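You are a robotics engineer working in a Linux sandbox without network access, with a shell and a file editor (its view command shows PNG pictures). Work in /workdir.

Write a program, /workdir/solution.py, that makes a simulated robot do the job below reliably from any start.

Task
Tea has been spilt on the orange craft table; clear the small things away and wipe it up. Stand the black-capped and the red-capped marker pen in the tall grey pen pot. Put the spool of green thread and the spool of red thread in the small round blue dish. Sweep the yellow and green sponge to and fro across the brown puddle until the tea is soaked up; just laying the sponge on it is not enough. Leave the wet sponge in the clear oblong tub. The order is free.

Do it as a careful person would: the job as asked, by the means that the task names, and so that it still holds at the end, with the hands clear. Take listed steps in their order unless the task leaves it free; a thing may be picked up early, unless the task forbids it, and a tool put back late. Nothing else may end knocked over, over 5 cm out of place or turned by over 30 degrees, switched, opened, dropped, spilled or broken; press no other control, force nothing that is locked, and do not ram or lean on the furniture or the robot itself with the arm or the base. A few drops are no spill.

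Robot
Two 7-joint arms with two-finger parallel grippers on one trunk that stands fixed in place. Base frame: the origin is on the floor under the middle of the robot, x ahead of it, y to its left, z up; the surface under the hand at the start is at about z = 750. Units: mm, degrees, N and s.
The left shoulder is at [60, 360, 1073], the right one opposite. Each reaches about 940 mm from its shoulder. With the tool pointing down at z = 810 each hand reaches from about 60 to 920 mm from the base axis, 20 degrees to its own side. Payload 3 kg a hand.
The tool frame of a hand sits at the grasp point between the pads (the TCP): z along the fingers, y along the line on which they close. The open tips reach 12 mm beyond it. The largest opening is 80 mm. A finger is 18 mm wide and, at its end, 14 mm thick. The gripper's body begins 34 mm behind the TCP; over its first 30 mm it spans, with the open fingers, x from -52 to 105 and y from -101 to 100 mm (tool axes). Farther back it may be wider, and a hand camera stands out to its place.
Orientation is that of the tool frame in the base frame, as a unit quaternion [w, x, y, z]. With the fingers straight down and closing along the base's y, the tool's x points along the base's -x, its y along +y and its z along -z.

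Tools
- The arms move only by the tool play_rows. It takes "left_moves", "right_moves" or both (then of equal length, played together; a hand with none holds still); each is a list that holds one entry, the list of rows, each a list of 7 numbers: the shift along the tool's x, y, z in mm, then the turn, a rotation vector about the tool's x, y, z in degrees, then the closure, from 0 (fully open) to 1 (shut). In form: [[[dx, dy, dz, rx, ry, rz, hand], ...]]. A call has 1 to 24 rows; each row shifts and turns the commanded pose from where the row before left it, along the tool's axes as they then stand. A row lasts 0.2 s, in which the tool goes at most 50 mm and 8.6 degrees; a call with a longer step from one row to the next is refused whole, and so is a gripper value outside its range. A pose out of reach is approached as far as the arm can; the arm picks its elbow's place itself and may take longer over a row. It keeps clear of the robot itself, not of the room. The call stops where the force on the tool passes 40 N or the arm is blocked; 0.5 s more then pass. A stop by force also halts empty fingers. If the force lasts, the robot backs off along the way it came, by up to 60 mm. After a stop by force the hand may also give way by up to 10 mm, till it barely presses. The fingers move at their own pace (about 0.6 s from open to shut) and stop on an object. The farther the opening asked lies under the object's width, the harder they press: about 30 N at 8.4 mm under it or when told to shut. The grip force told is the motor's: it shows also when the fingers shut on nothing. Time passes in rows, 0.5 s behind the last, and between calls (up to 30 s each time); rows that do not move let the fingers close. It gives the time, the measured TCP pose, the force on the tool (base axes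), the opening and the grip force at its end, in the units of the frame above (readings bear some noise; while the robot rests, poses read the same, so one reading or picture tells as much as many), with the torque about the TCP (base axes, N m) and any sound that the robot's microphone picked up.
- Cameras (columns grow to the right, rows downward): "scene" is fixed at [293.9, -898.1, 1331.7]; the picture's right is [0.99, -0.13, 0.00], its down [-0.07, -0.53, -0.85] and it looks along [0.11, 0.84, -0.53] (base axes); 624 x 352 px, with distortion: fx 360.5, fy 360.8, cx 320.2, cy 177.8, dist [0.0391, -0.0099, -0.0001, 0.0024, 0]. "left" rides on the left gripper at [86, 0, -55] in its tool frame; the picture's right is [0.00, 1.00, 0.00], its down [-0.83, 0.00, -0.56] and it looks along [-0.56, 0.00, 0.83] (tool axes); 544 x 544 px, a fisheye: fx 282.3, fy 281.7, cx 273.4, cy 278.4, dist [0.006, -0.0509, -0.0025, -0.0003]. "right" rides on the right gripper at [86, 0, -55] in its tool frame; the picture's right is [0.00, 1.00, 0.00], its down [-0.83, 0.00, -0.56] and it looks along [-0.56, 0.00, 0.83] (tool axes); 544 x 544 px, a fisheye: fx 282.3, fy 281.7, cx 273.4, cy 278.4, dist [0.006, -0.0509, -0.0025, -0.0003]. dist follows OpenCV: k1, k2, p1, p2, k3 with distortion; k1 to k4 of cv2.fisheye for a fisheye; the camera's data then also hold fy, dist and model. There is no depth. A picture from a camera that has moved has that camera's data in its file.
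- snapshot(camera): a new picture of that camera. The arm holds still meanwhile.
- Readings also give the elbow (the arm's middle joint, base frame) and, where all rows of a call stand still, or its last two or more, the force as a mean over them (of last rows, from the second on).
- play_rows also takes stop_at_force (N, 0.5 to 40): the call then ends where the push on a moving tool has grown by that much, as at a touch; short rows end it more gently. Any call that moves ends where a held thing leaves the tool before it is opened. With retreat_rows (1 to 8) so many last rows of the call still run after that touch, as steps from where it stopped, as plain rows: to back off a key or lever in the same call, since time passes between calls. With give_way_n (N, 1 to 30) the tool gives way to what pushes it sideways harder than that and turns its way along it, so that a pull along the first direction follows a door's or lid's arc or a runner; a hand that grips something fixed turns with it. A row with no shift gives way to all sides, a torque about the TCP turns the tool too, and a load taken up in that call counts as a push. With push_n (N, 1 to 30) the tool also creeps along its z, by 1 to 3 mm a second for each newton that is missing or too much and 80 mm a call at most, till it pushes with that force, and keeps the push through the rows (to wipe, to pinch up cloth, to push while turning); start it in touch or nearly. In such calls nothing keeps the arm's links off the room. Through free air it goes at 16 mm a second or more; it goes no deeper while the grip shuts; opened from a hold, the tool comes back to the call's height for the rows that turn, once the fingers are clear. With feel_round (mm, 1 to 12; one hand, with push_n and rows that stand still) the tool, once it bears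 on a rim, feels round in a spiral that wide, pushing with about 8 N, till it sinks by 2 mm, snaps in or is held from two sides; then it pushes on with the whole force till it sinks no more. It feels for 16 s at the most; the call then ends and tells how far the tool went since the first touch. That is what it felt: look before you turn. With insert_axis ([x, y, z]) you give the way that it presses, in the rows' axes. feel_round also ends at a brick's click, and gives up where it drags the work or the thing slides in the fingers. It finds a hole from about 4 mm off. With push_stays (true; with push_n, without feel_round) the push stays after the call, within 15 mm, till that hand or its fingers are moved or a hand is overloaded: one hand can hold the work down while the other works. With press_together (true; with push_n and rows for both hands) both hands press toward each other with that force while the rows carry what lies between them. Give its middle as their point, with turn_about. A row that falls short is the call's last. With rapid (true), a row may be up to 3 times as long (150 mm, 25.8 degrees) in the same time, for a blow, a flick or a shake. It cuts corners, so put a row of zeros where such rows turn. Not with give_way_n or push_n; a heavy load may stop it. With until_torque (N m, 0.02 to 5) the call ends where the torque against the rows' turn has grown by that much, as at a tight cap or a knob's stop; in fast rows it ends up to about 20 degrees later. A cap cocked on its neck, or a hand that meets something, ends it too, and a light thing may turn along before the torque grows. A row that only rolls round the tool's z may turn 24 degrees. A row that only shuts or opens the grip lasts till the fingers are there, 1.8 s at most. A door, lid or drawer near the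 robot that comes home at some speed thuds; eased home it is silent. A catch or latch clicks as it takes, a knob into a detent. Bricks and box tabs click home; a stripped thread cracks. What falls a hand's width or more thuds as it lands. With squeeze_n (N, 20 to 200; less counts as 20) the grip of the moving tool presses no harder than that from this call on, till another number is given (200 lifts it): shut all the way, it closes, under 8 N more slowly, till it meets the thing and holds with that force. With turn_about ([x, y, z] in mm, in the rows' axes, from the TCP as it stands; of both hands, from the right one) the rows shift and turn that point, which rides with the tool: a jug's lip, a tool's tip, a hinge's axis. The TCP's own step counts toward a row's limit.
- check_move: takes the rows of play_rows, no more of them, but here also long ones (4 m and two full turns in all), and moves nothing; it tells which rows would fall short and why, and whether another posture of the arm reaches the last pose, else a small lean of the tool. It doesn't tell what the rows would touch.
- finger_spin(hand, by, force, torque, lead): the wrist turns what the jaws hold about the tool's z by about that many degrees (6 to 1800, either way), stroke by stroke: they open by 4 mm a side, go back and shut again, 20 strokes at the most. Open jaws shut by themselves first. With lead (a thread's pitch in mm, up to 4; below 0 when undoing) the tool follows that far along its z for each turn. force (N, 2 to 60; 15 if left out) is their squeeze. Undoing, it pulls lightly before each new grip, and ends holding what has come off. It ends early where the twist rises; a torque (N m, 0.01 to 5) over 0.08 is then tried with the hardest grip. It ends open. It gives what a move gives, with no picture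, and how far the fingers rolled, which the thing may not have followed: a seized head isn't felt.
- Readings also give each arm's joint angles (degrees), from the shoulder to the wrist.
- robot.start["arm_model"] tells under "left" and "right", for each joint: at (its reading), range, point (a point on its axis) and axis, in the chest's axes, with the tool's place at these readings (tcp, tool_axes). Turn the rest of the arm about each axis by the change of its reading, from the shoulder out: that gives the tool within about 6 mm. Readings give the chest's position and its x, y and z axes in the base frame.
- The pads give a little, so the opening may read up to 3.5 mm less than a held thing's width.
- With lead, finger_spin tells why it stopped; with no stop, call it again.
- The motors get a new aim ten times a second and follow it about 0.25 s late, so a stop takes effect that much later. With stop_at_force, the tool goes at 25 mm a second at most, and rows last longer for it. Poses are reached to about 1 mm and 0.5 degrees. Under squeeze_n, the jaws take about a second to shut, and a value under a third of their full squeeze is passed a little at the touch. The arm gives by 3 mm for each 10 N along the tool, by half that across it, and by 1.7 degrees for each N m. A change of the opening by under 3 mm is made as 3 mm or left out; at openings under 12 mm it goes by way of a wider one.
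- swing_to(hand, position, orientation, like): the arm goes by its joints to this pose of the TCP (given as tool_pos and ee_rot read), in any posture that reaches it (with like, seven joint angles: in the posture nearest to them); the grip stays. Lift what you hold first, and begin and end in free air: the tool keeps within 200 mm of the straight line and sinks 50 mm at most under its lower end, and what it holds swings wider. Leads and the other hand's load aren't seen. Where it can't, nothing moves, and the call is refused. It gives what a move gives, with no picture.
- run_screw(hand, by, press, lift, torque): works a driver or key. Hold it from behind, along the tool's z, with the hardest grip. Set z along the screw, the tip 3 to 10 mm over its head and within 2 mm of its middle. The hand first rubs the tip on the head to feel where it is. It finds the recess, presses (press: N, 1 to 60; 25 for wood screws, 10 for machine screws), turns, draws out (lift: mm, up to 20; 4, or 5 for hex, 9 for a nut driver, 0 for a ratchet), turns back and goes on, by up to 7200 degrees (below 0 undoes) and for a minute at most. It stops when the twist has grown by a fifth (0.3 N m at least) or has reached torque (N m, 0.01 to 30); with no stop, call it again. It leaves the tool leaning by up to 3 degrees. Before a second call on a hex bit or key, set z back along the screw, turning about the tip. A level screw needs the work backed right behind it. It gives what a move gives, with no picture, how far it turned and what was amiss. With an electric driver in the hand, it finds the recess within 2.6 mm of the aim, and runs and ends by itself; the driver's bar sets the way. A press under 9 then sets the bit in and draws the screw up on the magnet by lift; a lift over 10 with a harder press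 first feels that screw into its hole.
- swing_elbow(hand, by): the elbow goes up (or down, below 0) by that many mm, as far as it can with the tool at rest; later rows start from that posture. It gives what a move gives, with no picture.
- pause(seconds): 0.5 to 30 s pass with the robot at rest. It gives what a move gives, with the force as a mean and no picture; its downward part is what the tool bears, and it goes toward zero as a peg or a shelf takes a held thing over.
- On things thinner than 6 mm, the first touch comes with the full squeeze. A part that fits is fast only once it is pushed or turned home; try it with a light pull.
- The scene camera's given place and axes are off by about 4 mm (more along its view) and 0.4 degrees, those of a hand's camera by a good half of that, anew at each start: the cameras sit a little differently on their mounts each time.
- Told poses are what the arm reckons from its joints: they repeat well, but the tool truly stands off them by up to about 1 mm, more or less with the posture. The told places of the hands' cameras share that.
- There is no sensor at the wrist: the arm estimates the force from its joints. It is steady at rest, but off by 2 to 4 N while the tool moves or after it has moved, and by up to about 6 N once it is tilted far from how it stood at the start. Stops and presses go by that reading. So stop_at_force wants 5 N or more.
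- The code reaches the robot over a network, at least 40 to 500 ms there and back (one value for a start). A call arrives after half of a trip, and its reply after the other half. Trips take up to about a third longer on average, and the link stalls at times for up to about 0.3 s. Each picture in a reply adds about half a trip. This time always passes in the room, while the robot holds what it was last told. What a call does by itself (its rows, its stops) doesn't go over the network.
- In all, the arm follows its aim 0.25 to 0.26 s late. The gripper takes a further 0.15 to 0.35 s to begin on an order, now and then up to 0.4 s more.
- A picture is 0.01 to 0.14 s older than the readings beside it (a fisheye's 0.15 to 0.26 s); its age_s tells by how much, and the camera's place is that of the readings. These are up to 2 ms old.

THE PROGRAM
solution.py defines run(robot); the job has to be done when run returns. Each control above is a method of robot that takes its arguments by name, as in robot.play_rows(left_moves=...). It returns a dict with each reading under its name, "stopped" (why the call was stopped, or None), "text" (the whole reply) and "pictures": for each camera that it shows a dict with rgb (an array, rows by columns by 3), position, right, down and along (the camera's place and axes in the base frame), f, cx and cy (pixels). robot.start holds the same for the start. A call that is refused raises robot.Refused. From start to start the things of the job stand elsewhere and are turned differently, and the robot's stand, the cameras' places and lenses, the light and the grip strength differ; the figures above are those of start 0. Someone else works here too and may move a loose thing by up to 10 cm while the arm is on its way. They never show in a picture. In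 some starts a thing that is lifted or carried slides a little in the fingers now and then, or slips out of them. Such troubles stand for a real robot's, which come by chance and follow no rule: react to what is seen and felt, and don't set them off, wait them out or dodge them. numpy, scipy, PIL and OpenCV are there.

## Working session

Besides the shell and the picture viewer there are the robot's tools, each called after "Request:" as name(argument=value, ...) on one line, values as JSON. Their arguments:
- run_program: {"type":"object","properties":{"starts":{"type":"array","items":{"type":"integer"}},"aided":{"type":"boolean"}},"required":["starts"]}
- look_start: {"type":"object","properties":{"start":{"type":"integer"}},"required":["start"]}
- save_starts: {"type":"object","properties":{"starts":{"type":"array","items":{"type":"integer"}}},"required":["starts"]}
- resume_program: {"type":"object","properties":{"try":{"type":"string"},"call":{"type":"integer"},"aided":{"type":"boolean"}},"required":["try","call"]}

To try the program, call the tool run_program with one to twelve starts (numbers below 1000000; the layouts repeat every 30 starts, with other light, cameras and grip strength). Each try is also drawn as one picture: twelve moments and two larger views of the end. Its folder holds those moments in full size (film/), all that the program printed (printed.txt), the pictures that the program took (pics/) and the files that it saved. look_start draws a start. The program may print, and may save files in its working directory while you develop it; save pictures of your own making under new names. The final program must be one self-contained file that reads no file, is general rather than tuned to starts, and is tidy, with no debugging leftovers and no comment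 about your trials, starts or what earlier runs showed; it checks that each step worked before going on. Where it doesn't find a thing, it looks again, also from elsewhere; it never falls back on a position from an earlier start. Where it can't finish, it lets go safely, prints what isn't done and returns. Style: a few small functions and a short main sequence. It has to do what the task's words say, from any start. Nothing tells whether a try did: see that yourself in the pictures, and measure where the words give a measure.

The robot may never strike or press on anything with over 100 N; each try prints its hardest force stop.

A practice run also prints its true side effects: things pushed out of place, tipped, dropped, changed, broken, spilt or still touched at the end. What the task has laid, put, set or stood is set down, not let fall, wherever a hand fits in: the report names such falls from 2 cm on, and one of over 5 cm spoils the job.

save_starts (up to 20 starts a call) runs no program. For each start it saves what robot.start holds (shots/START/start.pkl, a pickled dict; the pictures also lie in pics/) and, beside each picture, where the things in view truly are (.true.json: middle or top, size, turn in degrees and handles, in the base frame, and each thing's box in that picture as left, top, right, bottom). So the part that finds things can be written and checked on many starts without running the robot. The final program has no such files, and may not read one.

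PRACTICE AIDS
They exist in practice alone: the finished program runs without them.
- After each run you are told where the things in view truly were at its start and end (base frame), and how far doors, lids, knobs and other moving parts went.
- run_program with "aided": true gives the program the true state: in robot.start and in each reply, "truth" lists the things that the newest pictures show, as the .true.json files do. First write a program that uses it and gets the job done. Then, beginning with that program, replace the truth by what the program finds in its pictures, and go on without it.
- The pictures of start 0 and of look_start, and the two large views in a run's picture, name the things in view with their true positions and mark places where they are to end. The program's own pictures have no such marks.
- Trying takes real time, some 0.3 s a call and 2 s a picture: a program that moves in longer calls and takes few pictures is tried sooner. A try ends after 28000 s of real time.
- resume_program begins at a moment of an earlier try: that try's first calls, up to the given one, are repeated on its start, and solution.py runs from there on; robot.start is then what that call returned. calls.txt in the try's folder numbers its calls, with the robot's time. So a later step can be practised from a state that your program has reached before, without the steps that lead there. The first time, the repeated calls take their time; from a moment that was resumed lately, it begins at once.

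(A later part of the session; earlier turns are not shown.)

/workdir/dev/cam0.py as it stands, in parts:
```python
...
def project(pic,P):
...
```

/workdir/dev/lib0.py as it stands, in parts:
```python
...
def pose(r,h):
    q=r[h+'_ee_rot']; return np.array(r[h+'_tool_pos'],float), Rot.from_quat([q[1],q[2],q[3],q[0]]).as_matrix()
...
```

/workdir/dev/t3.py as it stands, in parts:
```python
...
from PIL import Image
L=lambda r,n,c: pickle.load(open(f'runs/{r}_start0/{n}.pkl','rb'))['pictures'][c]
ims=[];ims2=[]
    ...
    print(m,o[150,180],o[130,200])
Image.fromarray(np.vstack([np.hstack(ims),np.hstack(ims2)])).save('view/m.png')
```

Request:
run_program(starts=[60,61,62,63,64,65,66,67,68,69], aided=true)

```text
start 60: the program ran to its end; ended at 51 s after 30 calls; force stops 0; side effects: none; picture: runs/010_start60/film.png
truly, at the start (base frame, mm): marker pen middle [565.0, 419.0, 759.0], turned 120.0 degrees; pen pot middle [450.0, 520.0, 799.0], turned -155.0 degrees; marker pen middle [735.0, 345.0, 759.0], turned -113.0 degrees; thread spool middle [648.0, -322.0, 771.0], turned 12.0 degrees; dish for yarn ends middle [541.0, -235.0, 773.0], turned -80.0 degrees; thread spool middle [531.0, -419.0, 771.0], turned -148.0 degrees; sponge middle [478.0, -102.0, 766.0]; plastic tub middle [411.0, -430.0, 780.0], turned 69.0 degrees
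truly, at the end (base frame, mm): marker pen middle [565.0, 419.0, 759.0], turned 120.0 degrees; pen pot middle [450.0, 520.0, 799.0], turned -155.0 degrees; marker pen middle [735.0, 345.0, 759.0], turned -113.0 degrees; thread spool middle [648.0, -322.0, 771.0], turned 12.0 degrees; dish for yarn ends middle [541.0, -235.0, 773.0], turned -80.0 degrees; thread spool middle [531.0, -419.0, 771.0], turned -148.0 degrees; sponge middle [478.0, -102.0, 766.0]; plastic tub middle [411.0, -430.0, 780.0], turned 69.0 degrees; yarn skein middle [695.0, -555.0, 798.0], turned 90.0 degrees; red yarn middle [695.0, 511.0, 753.0]; yarn skein middle [664.0, 700.0, 790.0], turned 90.0 degrees
done

start 61: the program ran to its end; ended at 33 s after 30 calls; force stops 0; side effects: none; picture: runs/010_start61/film.png
truly, at the start (base frame, mm): marker pen middle [637.0, 184.0, 759.0], turned -152.0 degrees; pen pot middle [523.0, 417.0, 799.0], turned -30.0 degrees; marker pen middle [685.0, 356.0, 759.0], turned -17.0 degrees; thread spool middle [733.0, -175.0, 771.0], turned -100.0 degrees; dish for yarn ends middle [737.0, -349.0, 773.0], turned -17.0 degrees; thread spool middle [626.0, -40.0, 771.0], turned 171.0 degrees; sponge middle [622.0, -325.0, 766.0]; plastic tub middle [586.0, -567.0, 780.0], turned -77.0 degrees
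truly, at the end (base frame, mm): marker pen middle [637.0, 184.0, 759.0], turned -152.0 degrees; pen pot middle [523.0, 417.0, 799.0], turned -30.0 degrees; marker pen middle [685.0, 356.0, 759.0], turned -17.0 degrees; thread spool middle [733.0, -175.0, 771.0], turned -100.0 degrees; dish for yarn ends middle [737.0, -349.0, 773.0], turned -17.0 degrees; thread spool middle [626.0, -40.0, 771.0], turned 171.0 degrees; sponge middle [622.0, -325.0, 766.0]; plastic tub middle [586.0, -567.0, 780.0], turned -77.0 degrees
done

start 62: the program ran to its end; ended at 52 s after 30 calls; force stops 0; side effects: none; picture: runs/010_start62/film.png
truly, at the start (base frame, mm): marker pen middle [617.0, 503.0, 759.0], turned -177.0 degrees; pen pot middle [751.0, 464.0, 799.0], turned -76.0 degrees; marker pen middle [735.0, 246.0, 759.0], turned 25.0 degrees; thread spool middle [606.0, -100.0, 771.0], turned -93.0 degrees; dish for yarn ends middle [575.0, -377.0, 773.0], turned 66.0 degrees; thread spool middle [657.0, -286.0, 771.0], turned 143.0 degrees; sponge middle [578.0, -173.0, 766.0]; plastic tub middle [593.0, -557.0, 780.0], turned -71.0 degrees
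truly, at the end (base frame, mm): marker pen middle [617.0, 503.0, 759.0], turned -177.0 degrees; pen pot middle [751.0, 464.0, 799.0], turned -76.0 degrees; marker pen middle [735.0, 246.0, 759.0], turned 25.0 degrees; thread spool middle [606.0, -100.0, 771.0], turned -93.0 degrees; dish for yarn ends middle [575.0, -377.0, 773.0], turned 66.0 degrees; thread spool middle [657.0, -286.0, 771.0], turned 143.0 degrees; sponge middle [578.0, -173.0, 766.0]; plastic tub middle [593.0, -557.0, 780.0], turned -71.0 degrees
done

start 63: the program ran to its end; ended at 56 s after 30 calls; force stops 0; side effects: none; picture: runs/010_start63/film.png
truly, at the start (base frame, mm): marker pen middle [627.0, 223.0, 759.0], turned 6.0 degrees; pen pot middle [734.0, 631.0, 799.0], turned 36.0 degrees; marker pen middle [753.0, 340.0, 759.0], turned -32.0 degrees; thread spool middle [542.0, -171.0, 771.0], turned -116.0 degrees; dish for yarn ends middle [676.0, -315.0, 773.0], turned -9.0 degrees; thread spool middle [548.0, -323.0, 771.0], turned 2.0 degrees; sponge middle [652.0, -108.0, 766.0]; plastic tub middle [724.0, -526.0, 780.0], turned 130.0 degrees
truly, at the end (base frame, mm): marker pen middle [627.0, 223.0, 759.0], turned 6.0 degrees; pen pot middle [734.0, 631.0, 799.0], turned 36.0 degrees; marker pen middle [753.0, 340.0, 759.0], turned -32.0 degrees; thread spool middle [542.0, -171.0, 771.0], turned -116.0 degrees; dish for yarn ends middle [676.0, -315.0, 773.0], turned -9.0 degrees; thread spool middle [548.0, -323.0, 771.0], turned 2.0 degrees; sponge middle [652.0, -108.0, 766.0]; plastic tub middle [724.0, -526.0, 780.0], turned 130.0 degrees
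truly, parts that move: dial turns from 0 (shut) to 355 (open) degrees: 0 at the start, 0 to 0 on the way, 0 at the end
done

start 64: the program ran to its end; ended at 43 s after 30 calls; force stops 0; side effects: none; picture: runs/010_start64/film.png
truly, at the start (base frame, mm): marker pen middle [454.0, 315.0, 759.0], turned 61.0 degrees; pen pot middle [421.0, 640.0, 799.0], turned 155.0 degrees; marker pen middle [646.0, 164.0, 759.0], turned 63.0 degrees; thread spool middle [526.0, -250.0, 771.0], turned 167.0 degrees; dish for yarn ends middle [603.0, -336.0, 773.0], turned -109.0 degrees; thread spool middle [586.0, 0.0, 771.0], turned -107.0 degrees; sponge middle [428.0, -211.0, 766.0]; plastic tub middle [479.0, -491.0, 780.0], turned -25.0 degrees
truly, at the end (base frame, mm): marker pen middle [454.0, 315.0, 759.0], turned 61.0 degrees; pen pot middle [421.0, 640.0, 799.0], turned 155.0 degrees; marker pen middle [646.0, 164.0, 759.0], turned 63.0 degrees; thread spool middle [526.0, -250.0, 771.0], turned 167.0 degrees; dish for yarn ends middle [603.0, -336.0, 773.0], turned -109.0 degrees; thread spool middle [586.0, 0.0, 771.0], turned -107.0 degrees; sponge middle [428.0, -211.0, 766.0]; plastic tub middle [479.0, -491.0, 780.0], turned -25.0 degrees; yarn skein middle [745.0, -505.0, 798.0], turned 90.0 degrees; red yarn middle [745.0, 561.0, 753.0]
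done

start 65: the program ran to its end; ended at 41 s after 30 calls; force stops 0; side effects: none; picture: runs/010_start65/film.png
truly, at the start (base frame, mm): marker pen middle [850.0, 350.0, 759.0], turned -153.0 degrees; pen pot middle [706.0, 513.0, 799.0], turned -105.0 degrees; marker pen middle [757.0, 184.0, 759.0], turned -159.0 degrees; thread spool middle [910.0, -398.0, 771.0], turned -151.0 degrees; dish for yarn ends middle [693.0, -537.0, 773.0], turned 101.0 degrees; thread spool middle [682.0, -210.0, 771.0], turned -30.0 degrees; sponge middle [755.0, -113.0, 766.0]; plastic tub middle [586.0, -361.0, 780.0], turned 132.0 degrees
truly, at the end (base frame, mm): marker pen middle [850.0, 350.0, 759.0], turned -153.0 degrees; pen pot middle [706.0, 513.0, 799.0], turned -105.0 degrees; marker pen middle [757.0, 184.0, 759.0], turned -159.0 degrees; thread spool middle [910.0, -398.0, 771.0], turned -151.0 degrees; dish for yarn ends middle [693.0, -537.0, 773.0], turned 101.0 degrees; thread spool middle [682.0, -210.0, 771.0], turned -30.0 degrees; sponge middle [755.0, -113.0, 766.0]; plastic tub middle [586.0, -361.0, 780.0], turned 132.0 degrees
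truly, parts that move: dial turns from 0 (shut) to 355 (open) degrees: 0 at the start, 0 to 0 on the way, 0 at the end
done

start 66: the program ran to its end; ended at 44 s after 30 calls; force stops 0; side effects: none; picture: runs/010_start66/film.png
truly, at the start (base frame, mm): marker pen middle [511.0, 437.0, 759.0], turned 126.0 degrees; pen pot middle [486.0, 580.0, 799.0], turned -6.0 degrees; marker pen middle [478.0, 257.0, 759.0], turned 4.0 degrees; thread spool middle [443.0, 48.0, 771.0], turned -38.0 degrees; dish for yarn ends middle [568.0, -441.0, 773.0], turned -168.0 degrees; thread spool middle [703.0, -213.0, 771.0], turned -160.0 degrees; sponge middle [370.0, -56.0, 766.0]; plastic tub middle [408.0, -230.0, 780.0], turned -174.0 degrees; yarn skein middle [695.0, -455.0, 798.0], turned 90.0 degrees
truly, at the end (base frame, mm): marker pen middle [511.0, 437.0, 759.0], turned 126.0 degrees; pen pot middle [486.0, 580.0, 799.0], turned -6.0 degrees; marker pen middle [478.0, 257.0, 759.0], turned 4.0 degrees; thread spool middle [443.0, 48.0, 771.0], turned -38.0 degrees; dish for yarn ends middle [568.0, -441.0, 773.0], turned -168.0 degrees; thread spool middle [703.0, -213.0, 771.0], turned -160.0 degrees; sponge middle [370.0, -56.0, 766.0]; plastic tub middle [408.0, -230.0, 780.0], turned -174.0 degrees; yarn skein middle [695.0, -455.0, 798.0], turned 90.0 degrees; lint roller middle [700.0, -675.0, 776.0], turned 174.0 degrees; red yarn middle [695.0, 611.0, 753.0]
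truly, parts that move: dial turns from 0 (shut) to 355 (open) degrees: 0 at the start, 0 to 0 on the way, 0 at the end
done

start 67: the program ran to its end; ended at 41 s after 30 calls; force stops 0; side effects: none; picture: runs/010_start67/film.png
truly, at the start (base frame, mm): marker pen middle [373.0, 364.0, 759.0], turned 119.0 degrees; pen pot middle [389.0, 536.0, 799.0], turned -67.0 degrees; marker pen middle [567.0, 194.0, 759.0], turned -44.0 degrees; thread spool middle [602.0, -445.0, 771.0], turned 145.0 degrees; dish for yarn ends middle [456.0, -482.0, 773.0], turned -113.0 degrees; thread spool middle [474.0, -105.0, 771.0], turned -56.0 degrees; sponge middle [301.0, -179.0, 766.0]; plastic tub middle [336.0, -630.0, 780.0], turned 6.0 degrees; punch needle middle [801.0, 183.0, 764.0], turned 171.0 degrees; punch needle middle [799.0, 214.0, 764.0], turned 168.0 degrees; punch needle middle [792.0, 249.0, 764.0], turned 170.0 degrees; red yarn scrap middle [811.0, 218.0, 758.0]; white yarn scrap middle [799.0, 250.0, 760.0]; red yarn middle [595.0, 411.0, 753.0]; embroidery frame middle [795.0, -129.0, 787.0], turned 90.0 degrees
truly, at the end (base frame, mm): marker pen middle [373.0, 364.0, 759.0], turned 119.0 degrees; pen pot middle [389.0, 536.0, 799.0], turned -67.0 degrees; marker pen middle [567.0, 194.0, 759.0], turned -44.0 degrees; thread spool middle [602.0, -445.0, 771.0], turned 145.0 degrees; dish for yarn ends middle [456.0, -482.0, 773.0], turned -113.0 degrees; thread spool middle [474.0, -105.0, 771.0], turned -56.0 degrees; sponge middle [301.0, -179.0, 766.0]; plastic tub middle [336.0, -630.0, 780.0], turned 6.0 degrees; yarn skein middle [564.0, 600.0, 790.0], turned 90.0 degrees; red yarn middle [595.0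, 411.0, 753.0]; yarn skein middle [595.0, -655.0, 798.0], turned 90.0 degrees; yarn skein middle [689.0, 630.0, 790.0], turned 90.0 degrees
truly, parts that move: phone holder's jaw slides from 0 (shut) to 20 (open) mm: -0 at the start, -0 to -0 on the way, -0 at the end; dial turns from 0 (shut) to 355 (open) degrees: 0 at the start, 0 to 0 on the way, 0 at the end
done

start 68: the program ran to its end; ended at 61 s after 30 calls; force stops 0; side effects: none; picture: runs/010_start68/film.png
truly, at the start (base frame, mm): marker pen middle [684.0, 220.0, 759.0], turned 47.0 degrees; pen pot middle [654.0, 691.0, 799.0], turned 159.0 degrees; marker pen middle [784.0, 530.0, 759.0], turned 126.0 degrees; thread spool middle [931.0, -325.0, 771.0], turned 63.0 degrees; dish for yarn ends middle [784.0, -283.0, 773.0], turned 89.0 degrees; thread spool middle [604.0, -63.0, 771.0], turned -130.0 degrees; sponge middle [778.0, -104.0, 766.0]; plastic tub middle [674.0, -553.0, 780.0], turned -46.0 degrees
truly, at the end (base frame, mm): marker pen middle [684.0, 220.0, 759.0], turned 47.0 degrees; pen pot middle [654.0, 691.0, 799.0], turned 159.0 degrees; marker pen middle [784.0, 530.0, 759.0], turned 126.0 degrees; thread spool middle [931.0, -325.0, 771.0], turned 63.0 degrees; dish for yarn ends middle [784.0, -283.0, 773.0], turned 89.0 degrees; thread spool middle [604.0, -63.0, 771.0], turned -130.0 degrees; sponge middle [778.0, -104.0, 766.0]; plastic tub middle [674.0, -553.0, 780.0], turned -46.0 degrees
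done

start 69: the program ran to its end; ended at 50 s after 30 calls; force stops 0; side effects: none; picture: runs/010_start69/film.png
truly, at the start (base frame, mm): marker pen middle [623.0, 339.0, 759.0], turned 112.0 degrees; pen pot middle [734.0, 509.0, 799.0], turned 30.0 degrees; marker pen middle [777.0, 307.0, 759.0], turned 57.0 degrees; thread spool middle [693.0, -211.0, 771.0], turned 85.0 degrees; dish for yarn ends middle [669.0, -356.0, 773.0], turned 95.0 degrees; thread spool middle [890.0, -393.0, 771.0], turned 28.0 degrees; sponge middle [562.0, -161.0, 766.0]; plastic tub middle [726.0, -565.0, 780.0], turned 123.0 degrees
truly, at the end (base frame, mm): marker pen middle [623.0, 339.0, 759.0], turned 112.0 degrees; pen pot middle [734.0, 509.0, 799.0], turned 30.0 degrees; marker pen middle [777.0, 307.0, 759.0], turned 57.0 degrees; thread spool middle [693.0, -211.0, 771.0], turned 85.0 degrees; dish for yarn ends middle [669.0, -356.0, 773.0], turned 95.0 degrees; thread spool middle [890.0, -393.0, 771.0], turned 28.0 degrees; sponge middle [562.0, -161.0, 766.0]; plastic tub middle [726.0, -565.0, 780.0], turned 123.0 degrees
truly, parts that move: dial turns from 0 (shut) to 355 (open) degrees: 0 at the start, 0 to 0 on the way, 0 at the end
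done
```

```bash
cd /workdir; cat > dev/data.py <<'E'
import pickle,glob,numpy as np,re
RUNS={int(re.search(r'start(\d+)',d).group(1)):d for d in glob.glob('/workdir/runs/00[89]_start*')+glob.glob('/workdir/runs/010_start*')}
def load(s,pat):
    out=[]
    for f in sorted(glob.glob(f'{RUNS[s]}/{pat}.pkl')):
        r=pickle.load(open(f,'rb')); h=list(r['pictures'])[0]
        out.append((h,r))
    return out
def truth(s):
    T={}
    for h,r in load(s,'survey*'):
        for t in r['truth']: T[(t['name'],tuple(t['centre']))]=t
    return list(T.values())
E
cat > dev/t4.py <<'E'
import sys; sys.path.insert(0,'dev')
from cam0 import *; from data import *
from PIL import Image
tiles=[]
for s in range(40,70):
    X,Y=np.meshgrid(np.arange(1100,200,-4.),np.arange(800,-800,-4.),indexing='ij')
    P=np.stack([X,Y,np.full_like(X,750)],-1)
    best=np.full(X.shape,1e9); im=np.zeros(X.shape+(3,),'u1')
    for h,r in load(s,'survey*'):
        pic=r['pictures'][h]; u,v=project(pic,P)
        o=cv2.remap(pic['rgb'],u.astype('f4'),v.astype('f4'),cv2.INTER_LINEAR)
        d=np.hypot(u-272,v-200)+1000*(v>340)+1e4*(u<0)
        m=d<best; im[m]=o[m]; best[m]=d[m]
    for sy in (360,-360):
        d=np.hypot(X-60,Y-sy); im[np.abs(d-800)<2]=(0,255,255)
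    cv2.putText(im,str(s%30),(5,20),0,.6,(255,255,0),2)
    tiles.append(im)
Image.fromarray(np.vstack([np.hstack(tiles[i*5:i*5+5]) for i in range(6)])).save('view/m.png')
E
python3 dev/t4.py
```

```text
(no output)
```

View /workdir/view/m.png

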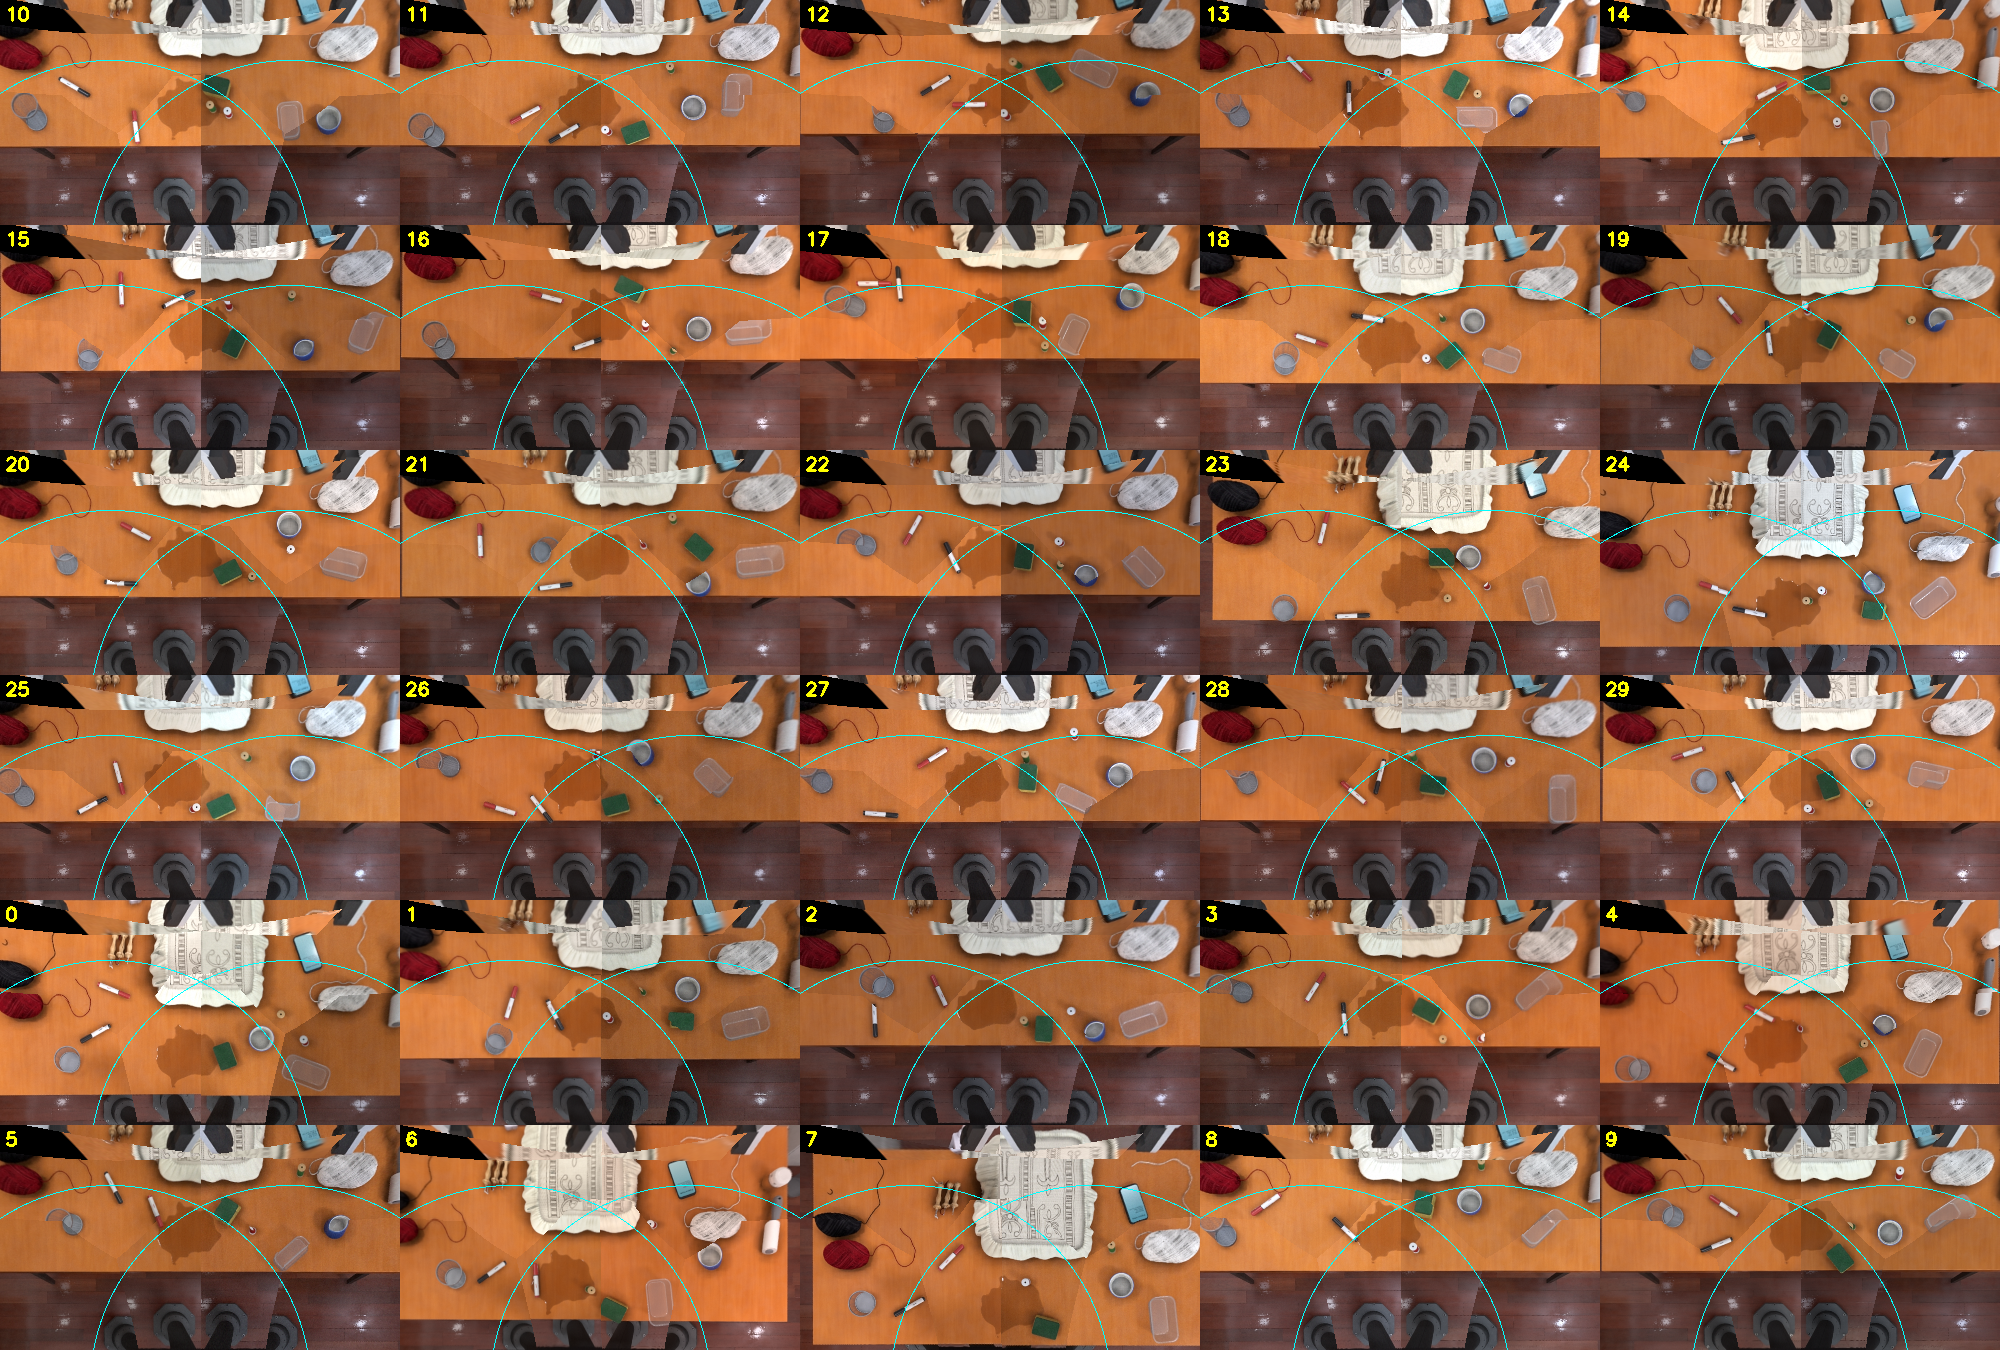

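```bash
cd /workdir; cat > dev/t5.py <<'E'
import sys; sys.path.insert(0,'dev')
from cam0 import *; from data import *
# table offset per layout from the red ball / skein blobs
off={}
for s in range(40,70):
    X,Y=np.meshgrid(np.arange(500,1150,3.),np.arange(450,900,3.),indexing='ij')
    h,r=load(s,'survey_left1')[0]; pic=r['pictures'][h]
    u,v=project(pic,np.stack([X,Y,np.full_like(X,790)],-1))
    o=cv2.remap(pic['rgb'],u.astype('f4'),v.astype('f4'),cv2.INTER_LINEAR).astype(float)
    m=((o[...,0]>2.8*o[...,1])&(o[...,0]>30)).astype('u1'); m=cv2.morphologyEx(m,cv2.MORPH_OPEN,np.ones((9,9)))
    off[s%30]=np.array([X[m>0].mean(),Y[m>0].mean(),0]) if m.any() else None
o0=off[0]
for k in sorted(off): print(k,None if off[k] is None else np.round(off[k]-o0)[:2],end='; ')
A=[];b=[]
for s,px in {5:(381,63),8:(367,64),13:(339,88),19:(409,31),25:(21,105),30:(425,68),34:(488,76)}.items():
    p=pickle.load(open(f'shots/{s}/start.pkl','rb'))['pictures']['scene']
    K=np.array([[p['f'],0,p['cx']],[0,p['fy'],p['cy']],[0,0,1]])
    x,y=cv2.undistortPoints(np.array([[px]],float),K,p['dist'])[0,0]
    d=x*p['right']+y*p['down']+p['along']; d/=np.linalg.norm(d)
    o=p['position']-np.round((off[s%30]-o0)/50)*50
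    M=np.eye(3)-np.outer(d,d); A.append(M); b.append(M@o)
x=np.linalg.lstsq(np.vstack(A),np.hstack(b),rcond=None)[0]; print('\nhead',x,[round(np.linalg.norm(a@x-c)) for a,c in zip(A,b)])
E
python3 dev/t5.py
```

```text
0 [0. 0.]; 1 [153.   2.]; 2 [202.   9.]; 3 [196.   1.]; 4 [49. 51.]; 5 [195.  -4.]; 6 [ 3. 90.]; 7 [ -97. -100.]; 8 [199.   8.]; 9 [199. -52.]; 10 [195.  -1.]; 11 [201.  -0.]; 12 [247. -42.]; 13 [196.  47.]; 14 [150.  43.]; 15 [198. -47.]; 16 [254. -53.]; 17 [247.  -5.]; 18 [150.   1.]; 19 [149. -44.]; 20 [200.   5.]; 21 [200. -53.]; 22 [200.   1.]; 23 [101. -96.]; 24 [-5. 10.]; 25 [195.  50.]; 26 [198.  51.]; 27 [199.  57.]; 28 [205. -45.]; 29 [199. -56.]; 
head [1039.56725748  550.31408194 1035.13517549] [8, 8, 7, 8, 8, 1, 15]
```

```bash
cd /workdir; cat > dev/t6.py <<'E'
import sys; sys.path.insert(0,'dev')
from cam0 import *; from data import *; from lib0 import pose
from PIL import Image
ims=[];acc=[]
for s in range(40,70):
  for h,r in load(s,'survey_*0'):
    pic=r['pictures'][h]; p,R=pose(r,h)
    Z,Y=np.meshgrid(np.arange(22,-26,-.2),np.r_[np.arange(-66,-24,.2),np.arange(24,66,.2)],indexing='ij')
    P=p+np.stack([np.full_like(Y,9),Y,Z],-1)@R.T
    u,v=project(pic,P)
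    o=cv2.remap(pic['rgb'],u.astype('f4'),v.astype('f4'),cv2.INTER_CUBIC)
    ims.append(o)
    if s==40: print(R.T@(pic['position']-p),R.T@pic['along'])
m=np.median(ims,0).astype('u1')
for z in range(-20,21,10):
    for y in (30,40,50,60):
        for j in (int((66-y)/.2),210+int((y-24)/.2)): m[int((22-z)/.2)-1:int((22-z)/.2)+1,j-1:j+1]=(0,255,0)
L=[m]+ims[:60:5][:11]
Image.fromarray(np.vstack([np.hstack(L[i*4:i*4+4]) for i in range(3)])).save('view/m.png')
E
python3 dev/t6.py
```

```text
[ 84.43703565  -0.74132828 -54.33688842] [-0.56202236 -0.00097422  0.82706871]
[ 84.40473159  -0.27641492 -54.79073718] [-0.56162317 -0.00094498  0.82739858]
```

View /workdir/view/m.png

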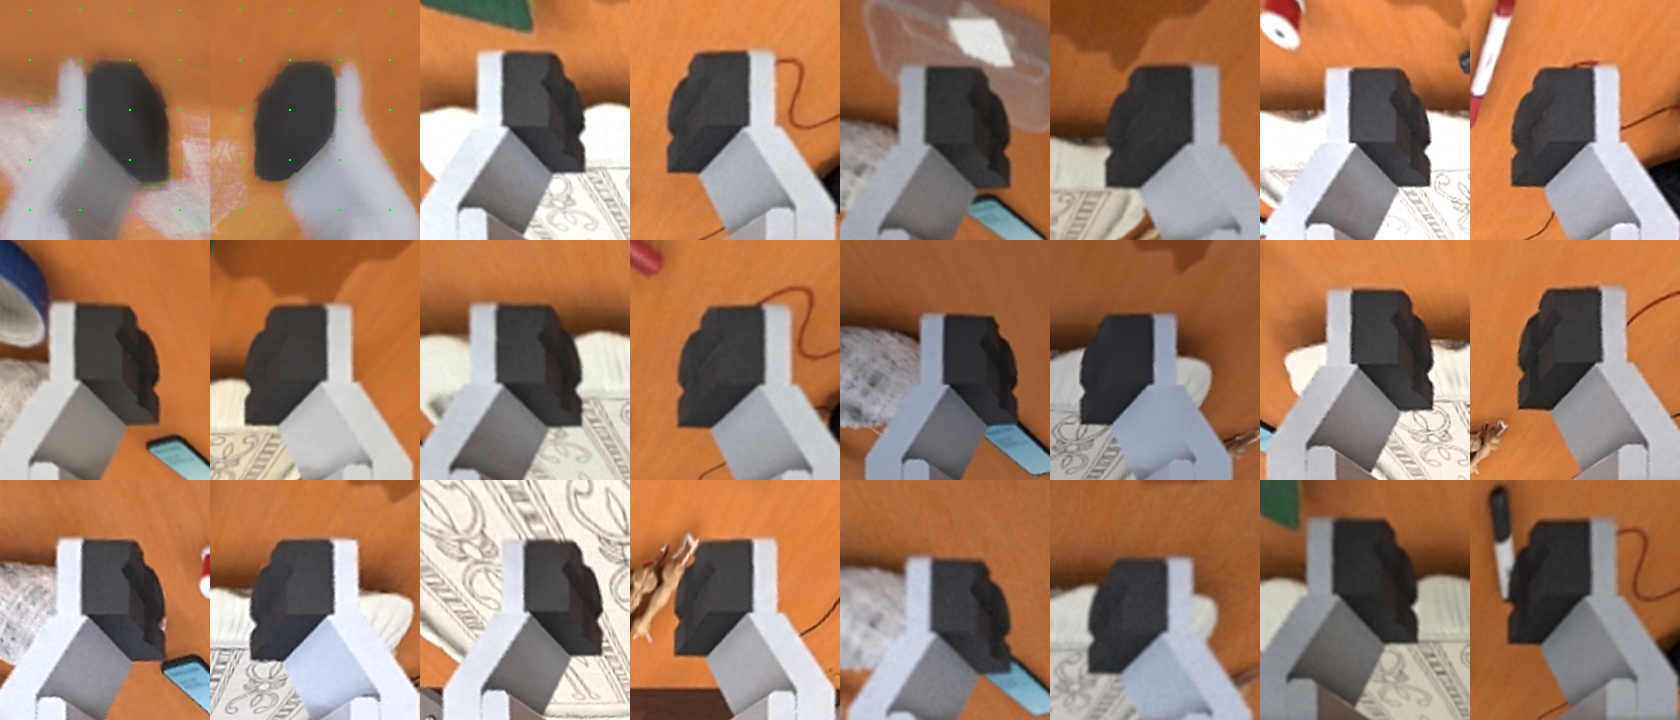

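```bash
cd /workdir; cat > dev/t7.py <<'E'
import sys; sys.path.insert(0,'dev')
from cam0 import *; from data import *; from lib0 import pose
from collections import defaultdict
S=defaultdict(list)
def tablecol(rgb):
    p=rgb[20:340:3,::3].reshape(-1,3).astype(float)+4
    a=np.log(p[:,0]/p[:,1]); b=np.log(p[:,1]/p[:,2])
    m=(a>.3)&(a<.9)&(b>.3)&(p[:,0]>70)
    return np.median(p[m],0)
for s in range(40,70):
  T=truth(s)
  for h,r in load(s,'close*'):
    pic=r['pictures'][h]; rgb=cv2.GaussianBlur(pic['rgb'].astype('f4'),(0,0),1)
    tc=tablecol(pic['rgb']); S['tableraw'].append(tc)
    def add(n,P):
        u,v=project(pic,np.array(P,float))
        if 120<u<420 and 120<v<340: 
            c=rgb[int(round(float(v))),int(round(float(u)))]+4; S[n].append(c/tc); return c/tc
    for t in T:
        c=np.array(t['centre'],float); to=pic['position']-c; to[2]=0; dist=np.linalg.norm(to); to/=dist; side=np.array([-to[1],to[0],0])
        steep=np.degrees(np.arctan2(dist,pic['position'][2]-c[2]))
        if np.linalg.norm(pic['position']-c)>260: continue
        if t['name']=='marker pen':
            d=np.array([np.cos(np.radians(t['yaw'])),np.sin(np.radians(t['yaw'])),0])
            add('pen+',c+45*d); add('pen-',c-45*d)
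        if t['name']=='pen pot': add('potfloor',[c[0],c[1],753])
        if t['name']=='sponge': add('spongetop',[c[0],c[1],782])
        if t['name']=='plastic tub': add('tub',[c[0],c[1],811])
        if t['name'].startswith('dish'):
            add('dishin',[c[0],c[1],796])
            if steep>25: add('dishblue',c+43*to)
        if t['name']=='thread spool':
            add('top',np.array([c[0],c[1],793])+8*side)
            if steep>28: add('thread',c+12*to-[0,0,4])
def rep(n,v):
    v=np.array(v); l=np.log(v); f=np.c_[l[:,0]-l[:,1],l[:,1]-l[:,2],l[:,0],l[:,1]]
    print(f'{n:12s} n={len(v):3d}',' | '.join(nm+' '+' '.join('%5.2f'%x for x in np.percentile(f[:,i],[3,50,97])) for i,nm in enumerate(['a','b','lR','lG'])))
for n,v in S.items():
    v=np.array(v); a=np.log(v[:,0]/v[:,1])
    if n in('thread','pen+'): rep(n+'red',v[a>0]); rep(n+'other',v[a<0])
    elif n=='top': b=np.log(v[:,1]/v[:,2]); rep('topwhite',v[b<-.42]); rep('toptan',v[b>-.42])
    else: rep(n,v)
E
python3 dev/t7.py
```

```text
tableraw     n=240 a  0.46  0.52  0.60 | b  0.57  0.64  0.73 | lR  5.03  5.23  5.40 | lG  4.50  4.71  4.91
pen+red      n= 31 a  0.05  0.37  0.48 | b -0.69 -0.66 -0.62 | lR -0.22 -0.11  0.04 | lG -0.67 -0.50 -0.02
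pen+other    n= 29 a -0.53 -0.50 -0.44 | b -0.73 -0.70 -0.67 | lR -1.39 -1.15 -0.73 | lG -0.91 -0.65 -0.21
pen-         n= 60 a -0.56 -0.52 -0.49 | b -0.70 -0.67 -0.63 | lR  0.00  0.14  0.24 | lG  0.49  0.65  0.77
potfloor     n= 33 a -0.54 -0.53 -0.49 | b -0.72 -0.70 -0.68 | lR -0.64 -0.55 -0.18 | lG -0.13 -0.01  0.35
topwhite     n= 39 a -0.54 -0.53 -0.50 | b -0.71 -0.67 -0.59 | lR  0.11  0.16  0.27 | lG  0.52  0.69  0.81
toptan       n= 39 a -0.33 -0.31 -0.29 | b -0.39 -0.35 -0.32 | lR -0.08  0.03  0.12 | lG  0.21  0.34  0.45
spongetop    n= 44 a -1.11 -1.06 -0.99 | b -0.36 -0.31 -0.28 | lR -1.58 -1.35 -1.20 | lG -0.53 -0.30 -0.14
dishin       n= 35 a -0.51 -0.50 -0.48 | b -0.64 -0.62 -0.59 | lR -0.52 -0.27 -0.17 | lG -0.03  0.23  0.32
tub          n= 31 a -0.27 -0.23 -0.20 | b -0.53 -0.49 -0.47 | lR -0.20 -0.14 -0.02 | lG  0.03  0.08  0.24
threadred    n= 11 a  0.73  0.86  0.89 | b -0.48 -0.41 -0.34 | lR -0.66 -0.33 -0.14 | lG -1.41 -1.20 -0.99
threadother  n= 11 a -1.03 -0.94 -0.88 | b -0.04  0.01  0.06 | lR -1.46 -1.29 -1.20 | lG -0.55 -0.36 -0.19
dishblue     n= 17 a -0.81 -0.47 -0.27 | b -1.34 -1.13 -0.96 | lR -1.63 -1.23 -0.74 | lG -0.90 -0.76 -0.36
```

```bash
cd /workdir; cat > dev/t8.py <<'E'
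import sys; sys.path.insert(0,'dev')
from cam0 import *; from data import *; from lib0 import pose
from PIL import Image
def tablecol(rgb):
    p=rgb[20:340:3,::3].reshape(-1,3).astype(float)+4
    a=np.log(p[:,0]/p[:,1]); b=np.log(p[:,1]/p[:,2])
    m=(a>.3)&(a<.9)&(b>.3)&(p[:,0]>70)
    return np.median(p[m],0)
rows=[]
for s,x0 in ((67,900),(60,1000)):
    V=[r['pictures'][h] for h,r in load(s,'survey*')]
    X,Y=np.meshgrid(np.arange(x0,x0-450,-2.),np.arange(750,-750,-2.),indexing='ij')
    Z=np.arange(750,865,5.)
    cost=[];hull=[]
    for z in Z:
        os_=[];ws=[];nt=[]
        for pic in V:
            u,v=project(pic,np.stack([X,Y,np.full_like(X,z)],-1))
            n=np.log((pic['rgb'].astype('f4')+4)/tablecol(pic['rgb']).astype('f4'))
            o=cv2.remap(n,u.astype('f4'),v.astype('f4'),cv2.INTER_LINEAR)
            w=(np.hypot(u-272,v-278)<255)&((v<345)|((np.abs(u-273)<95)&(v<450)))
            os_.append(o[...,1]);ws.append(w*1.)
            nt.append((np.hypot(o[...,0]-o[...,1]-.04,o[...,1]-o[...,2]-.05)>.25)|~w)
        o=np.array(os_);w=np.array(ws)
        o=np.array([a-cv2.blur(a*b,(11,11))/(cv2.blur(b,(11,11))+1e-6) for a,b in zip(o,w)])
        sw=w.sum(0); m=(o*w).sum(0)/(sw+1e-6)
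        var=((o-m)**2*w).sum(0)/np.maximum(sw-1,1e-3); tot=(o*o*w).sum(0)/(sw+1e-6)
        c=cv2.blur(var,(11,11))/(cv2.blur(tot,(11,11))+1e-5); c[sw<2]=2
        cost.append(c); hull.append(np.all(nt,0)&(sw>0))
    cost=np.array(cost);hull=np.array(hull)
    top=np.where(hull,Z[:,None,None],750).max(0)
    ps=np.where(hull.any(0),Z[np.where(hull,cost,9).argmin(0)],750)
    col=lambda H: cv2.applyColorMap(np.clip((H-750)*255/110,0,255).astype('u1'),cv2.COLORMAP_TURBO)[...,::-1]
    rows.append(np.hstack([col(top),col(ps)]))
bar=np.repeat(col(np.linspace(750,860,1500)[None]),20,0).copy()
for z in range(750,861,10): cv2.putText(bar,str(z),(int((z-750)/110*1470),15),0,.45,(255,255,255),1)
Image.fromarray(np.vstack(rows+[bar])).save('view/m.png')
E
python3 dev/t8.py
```

```text
(no output)
```

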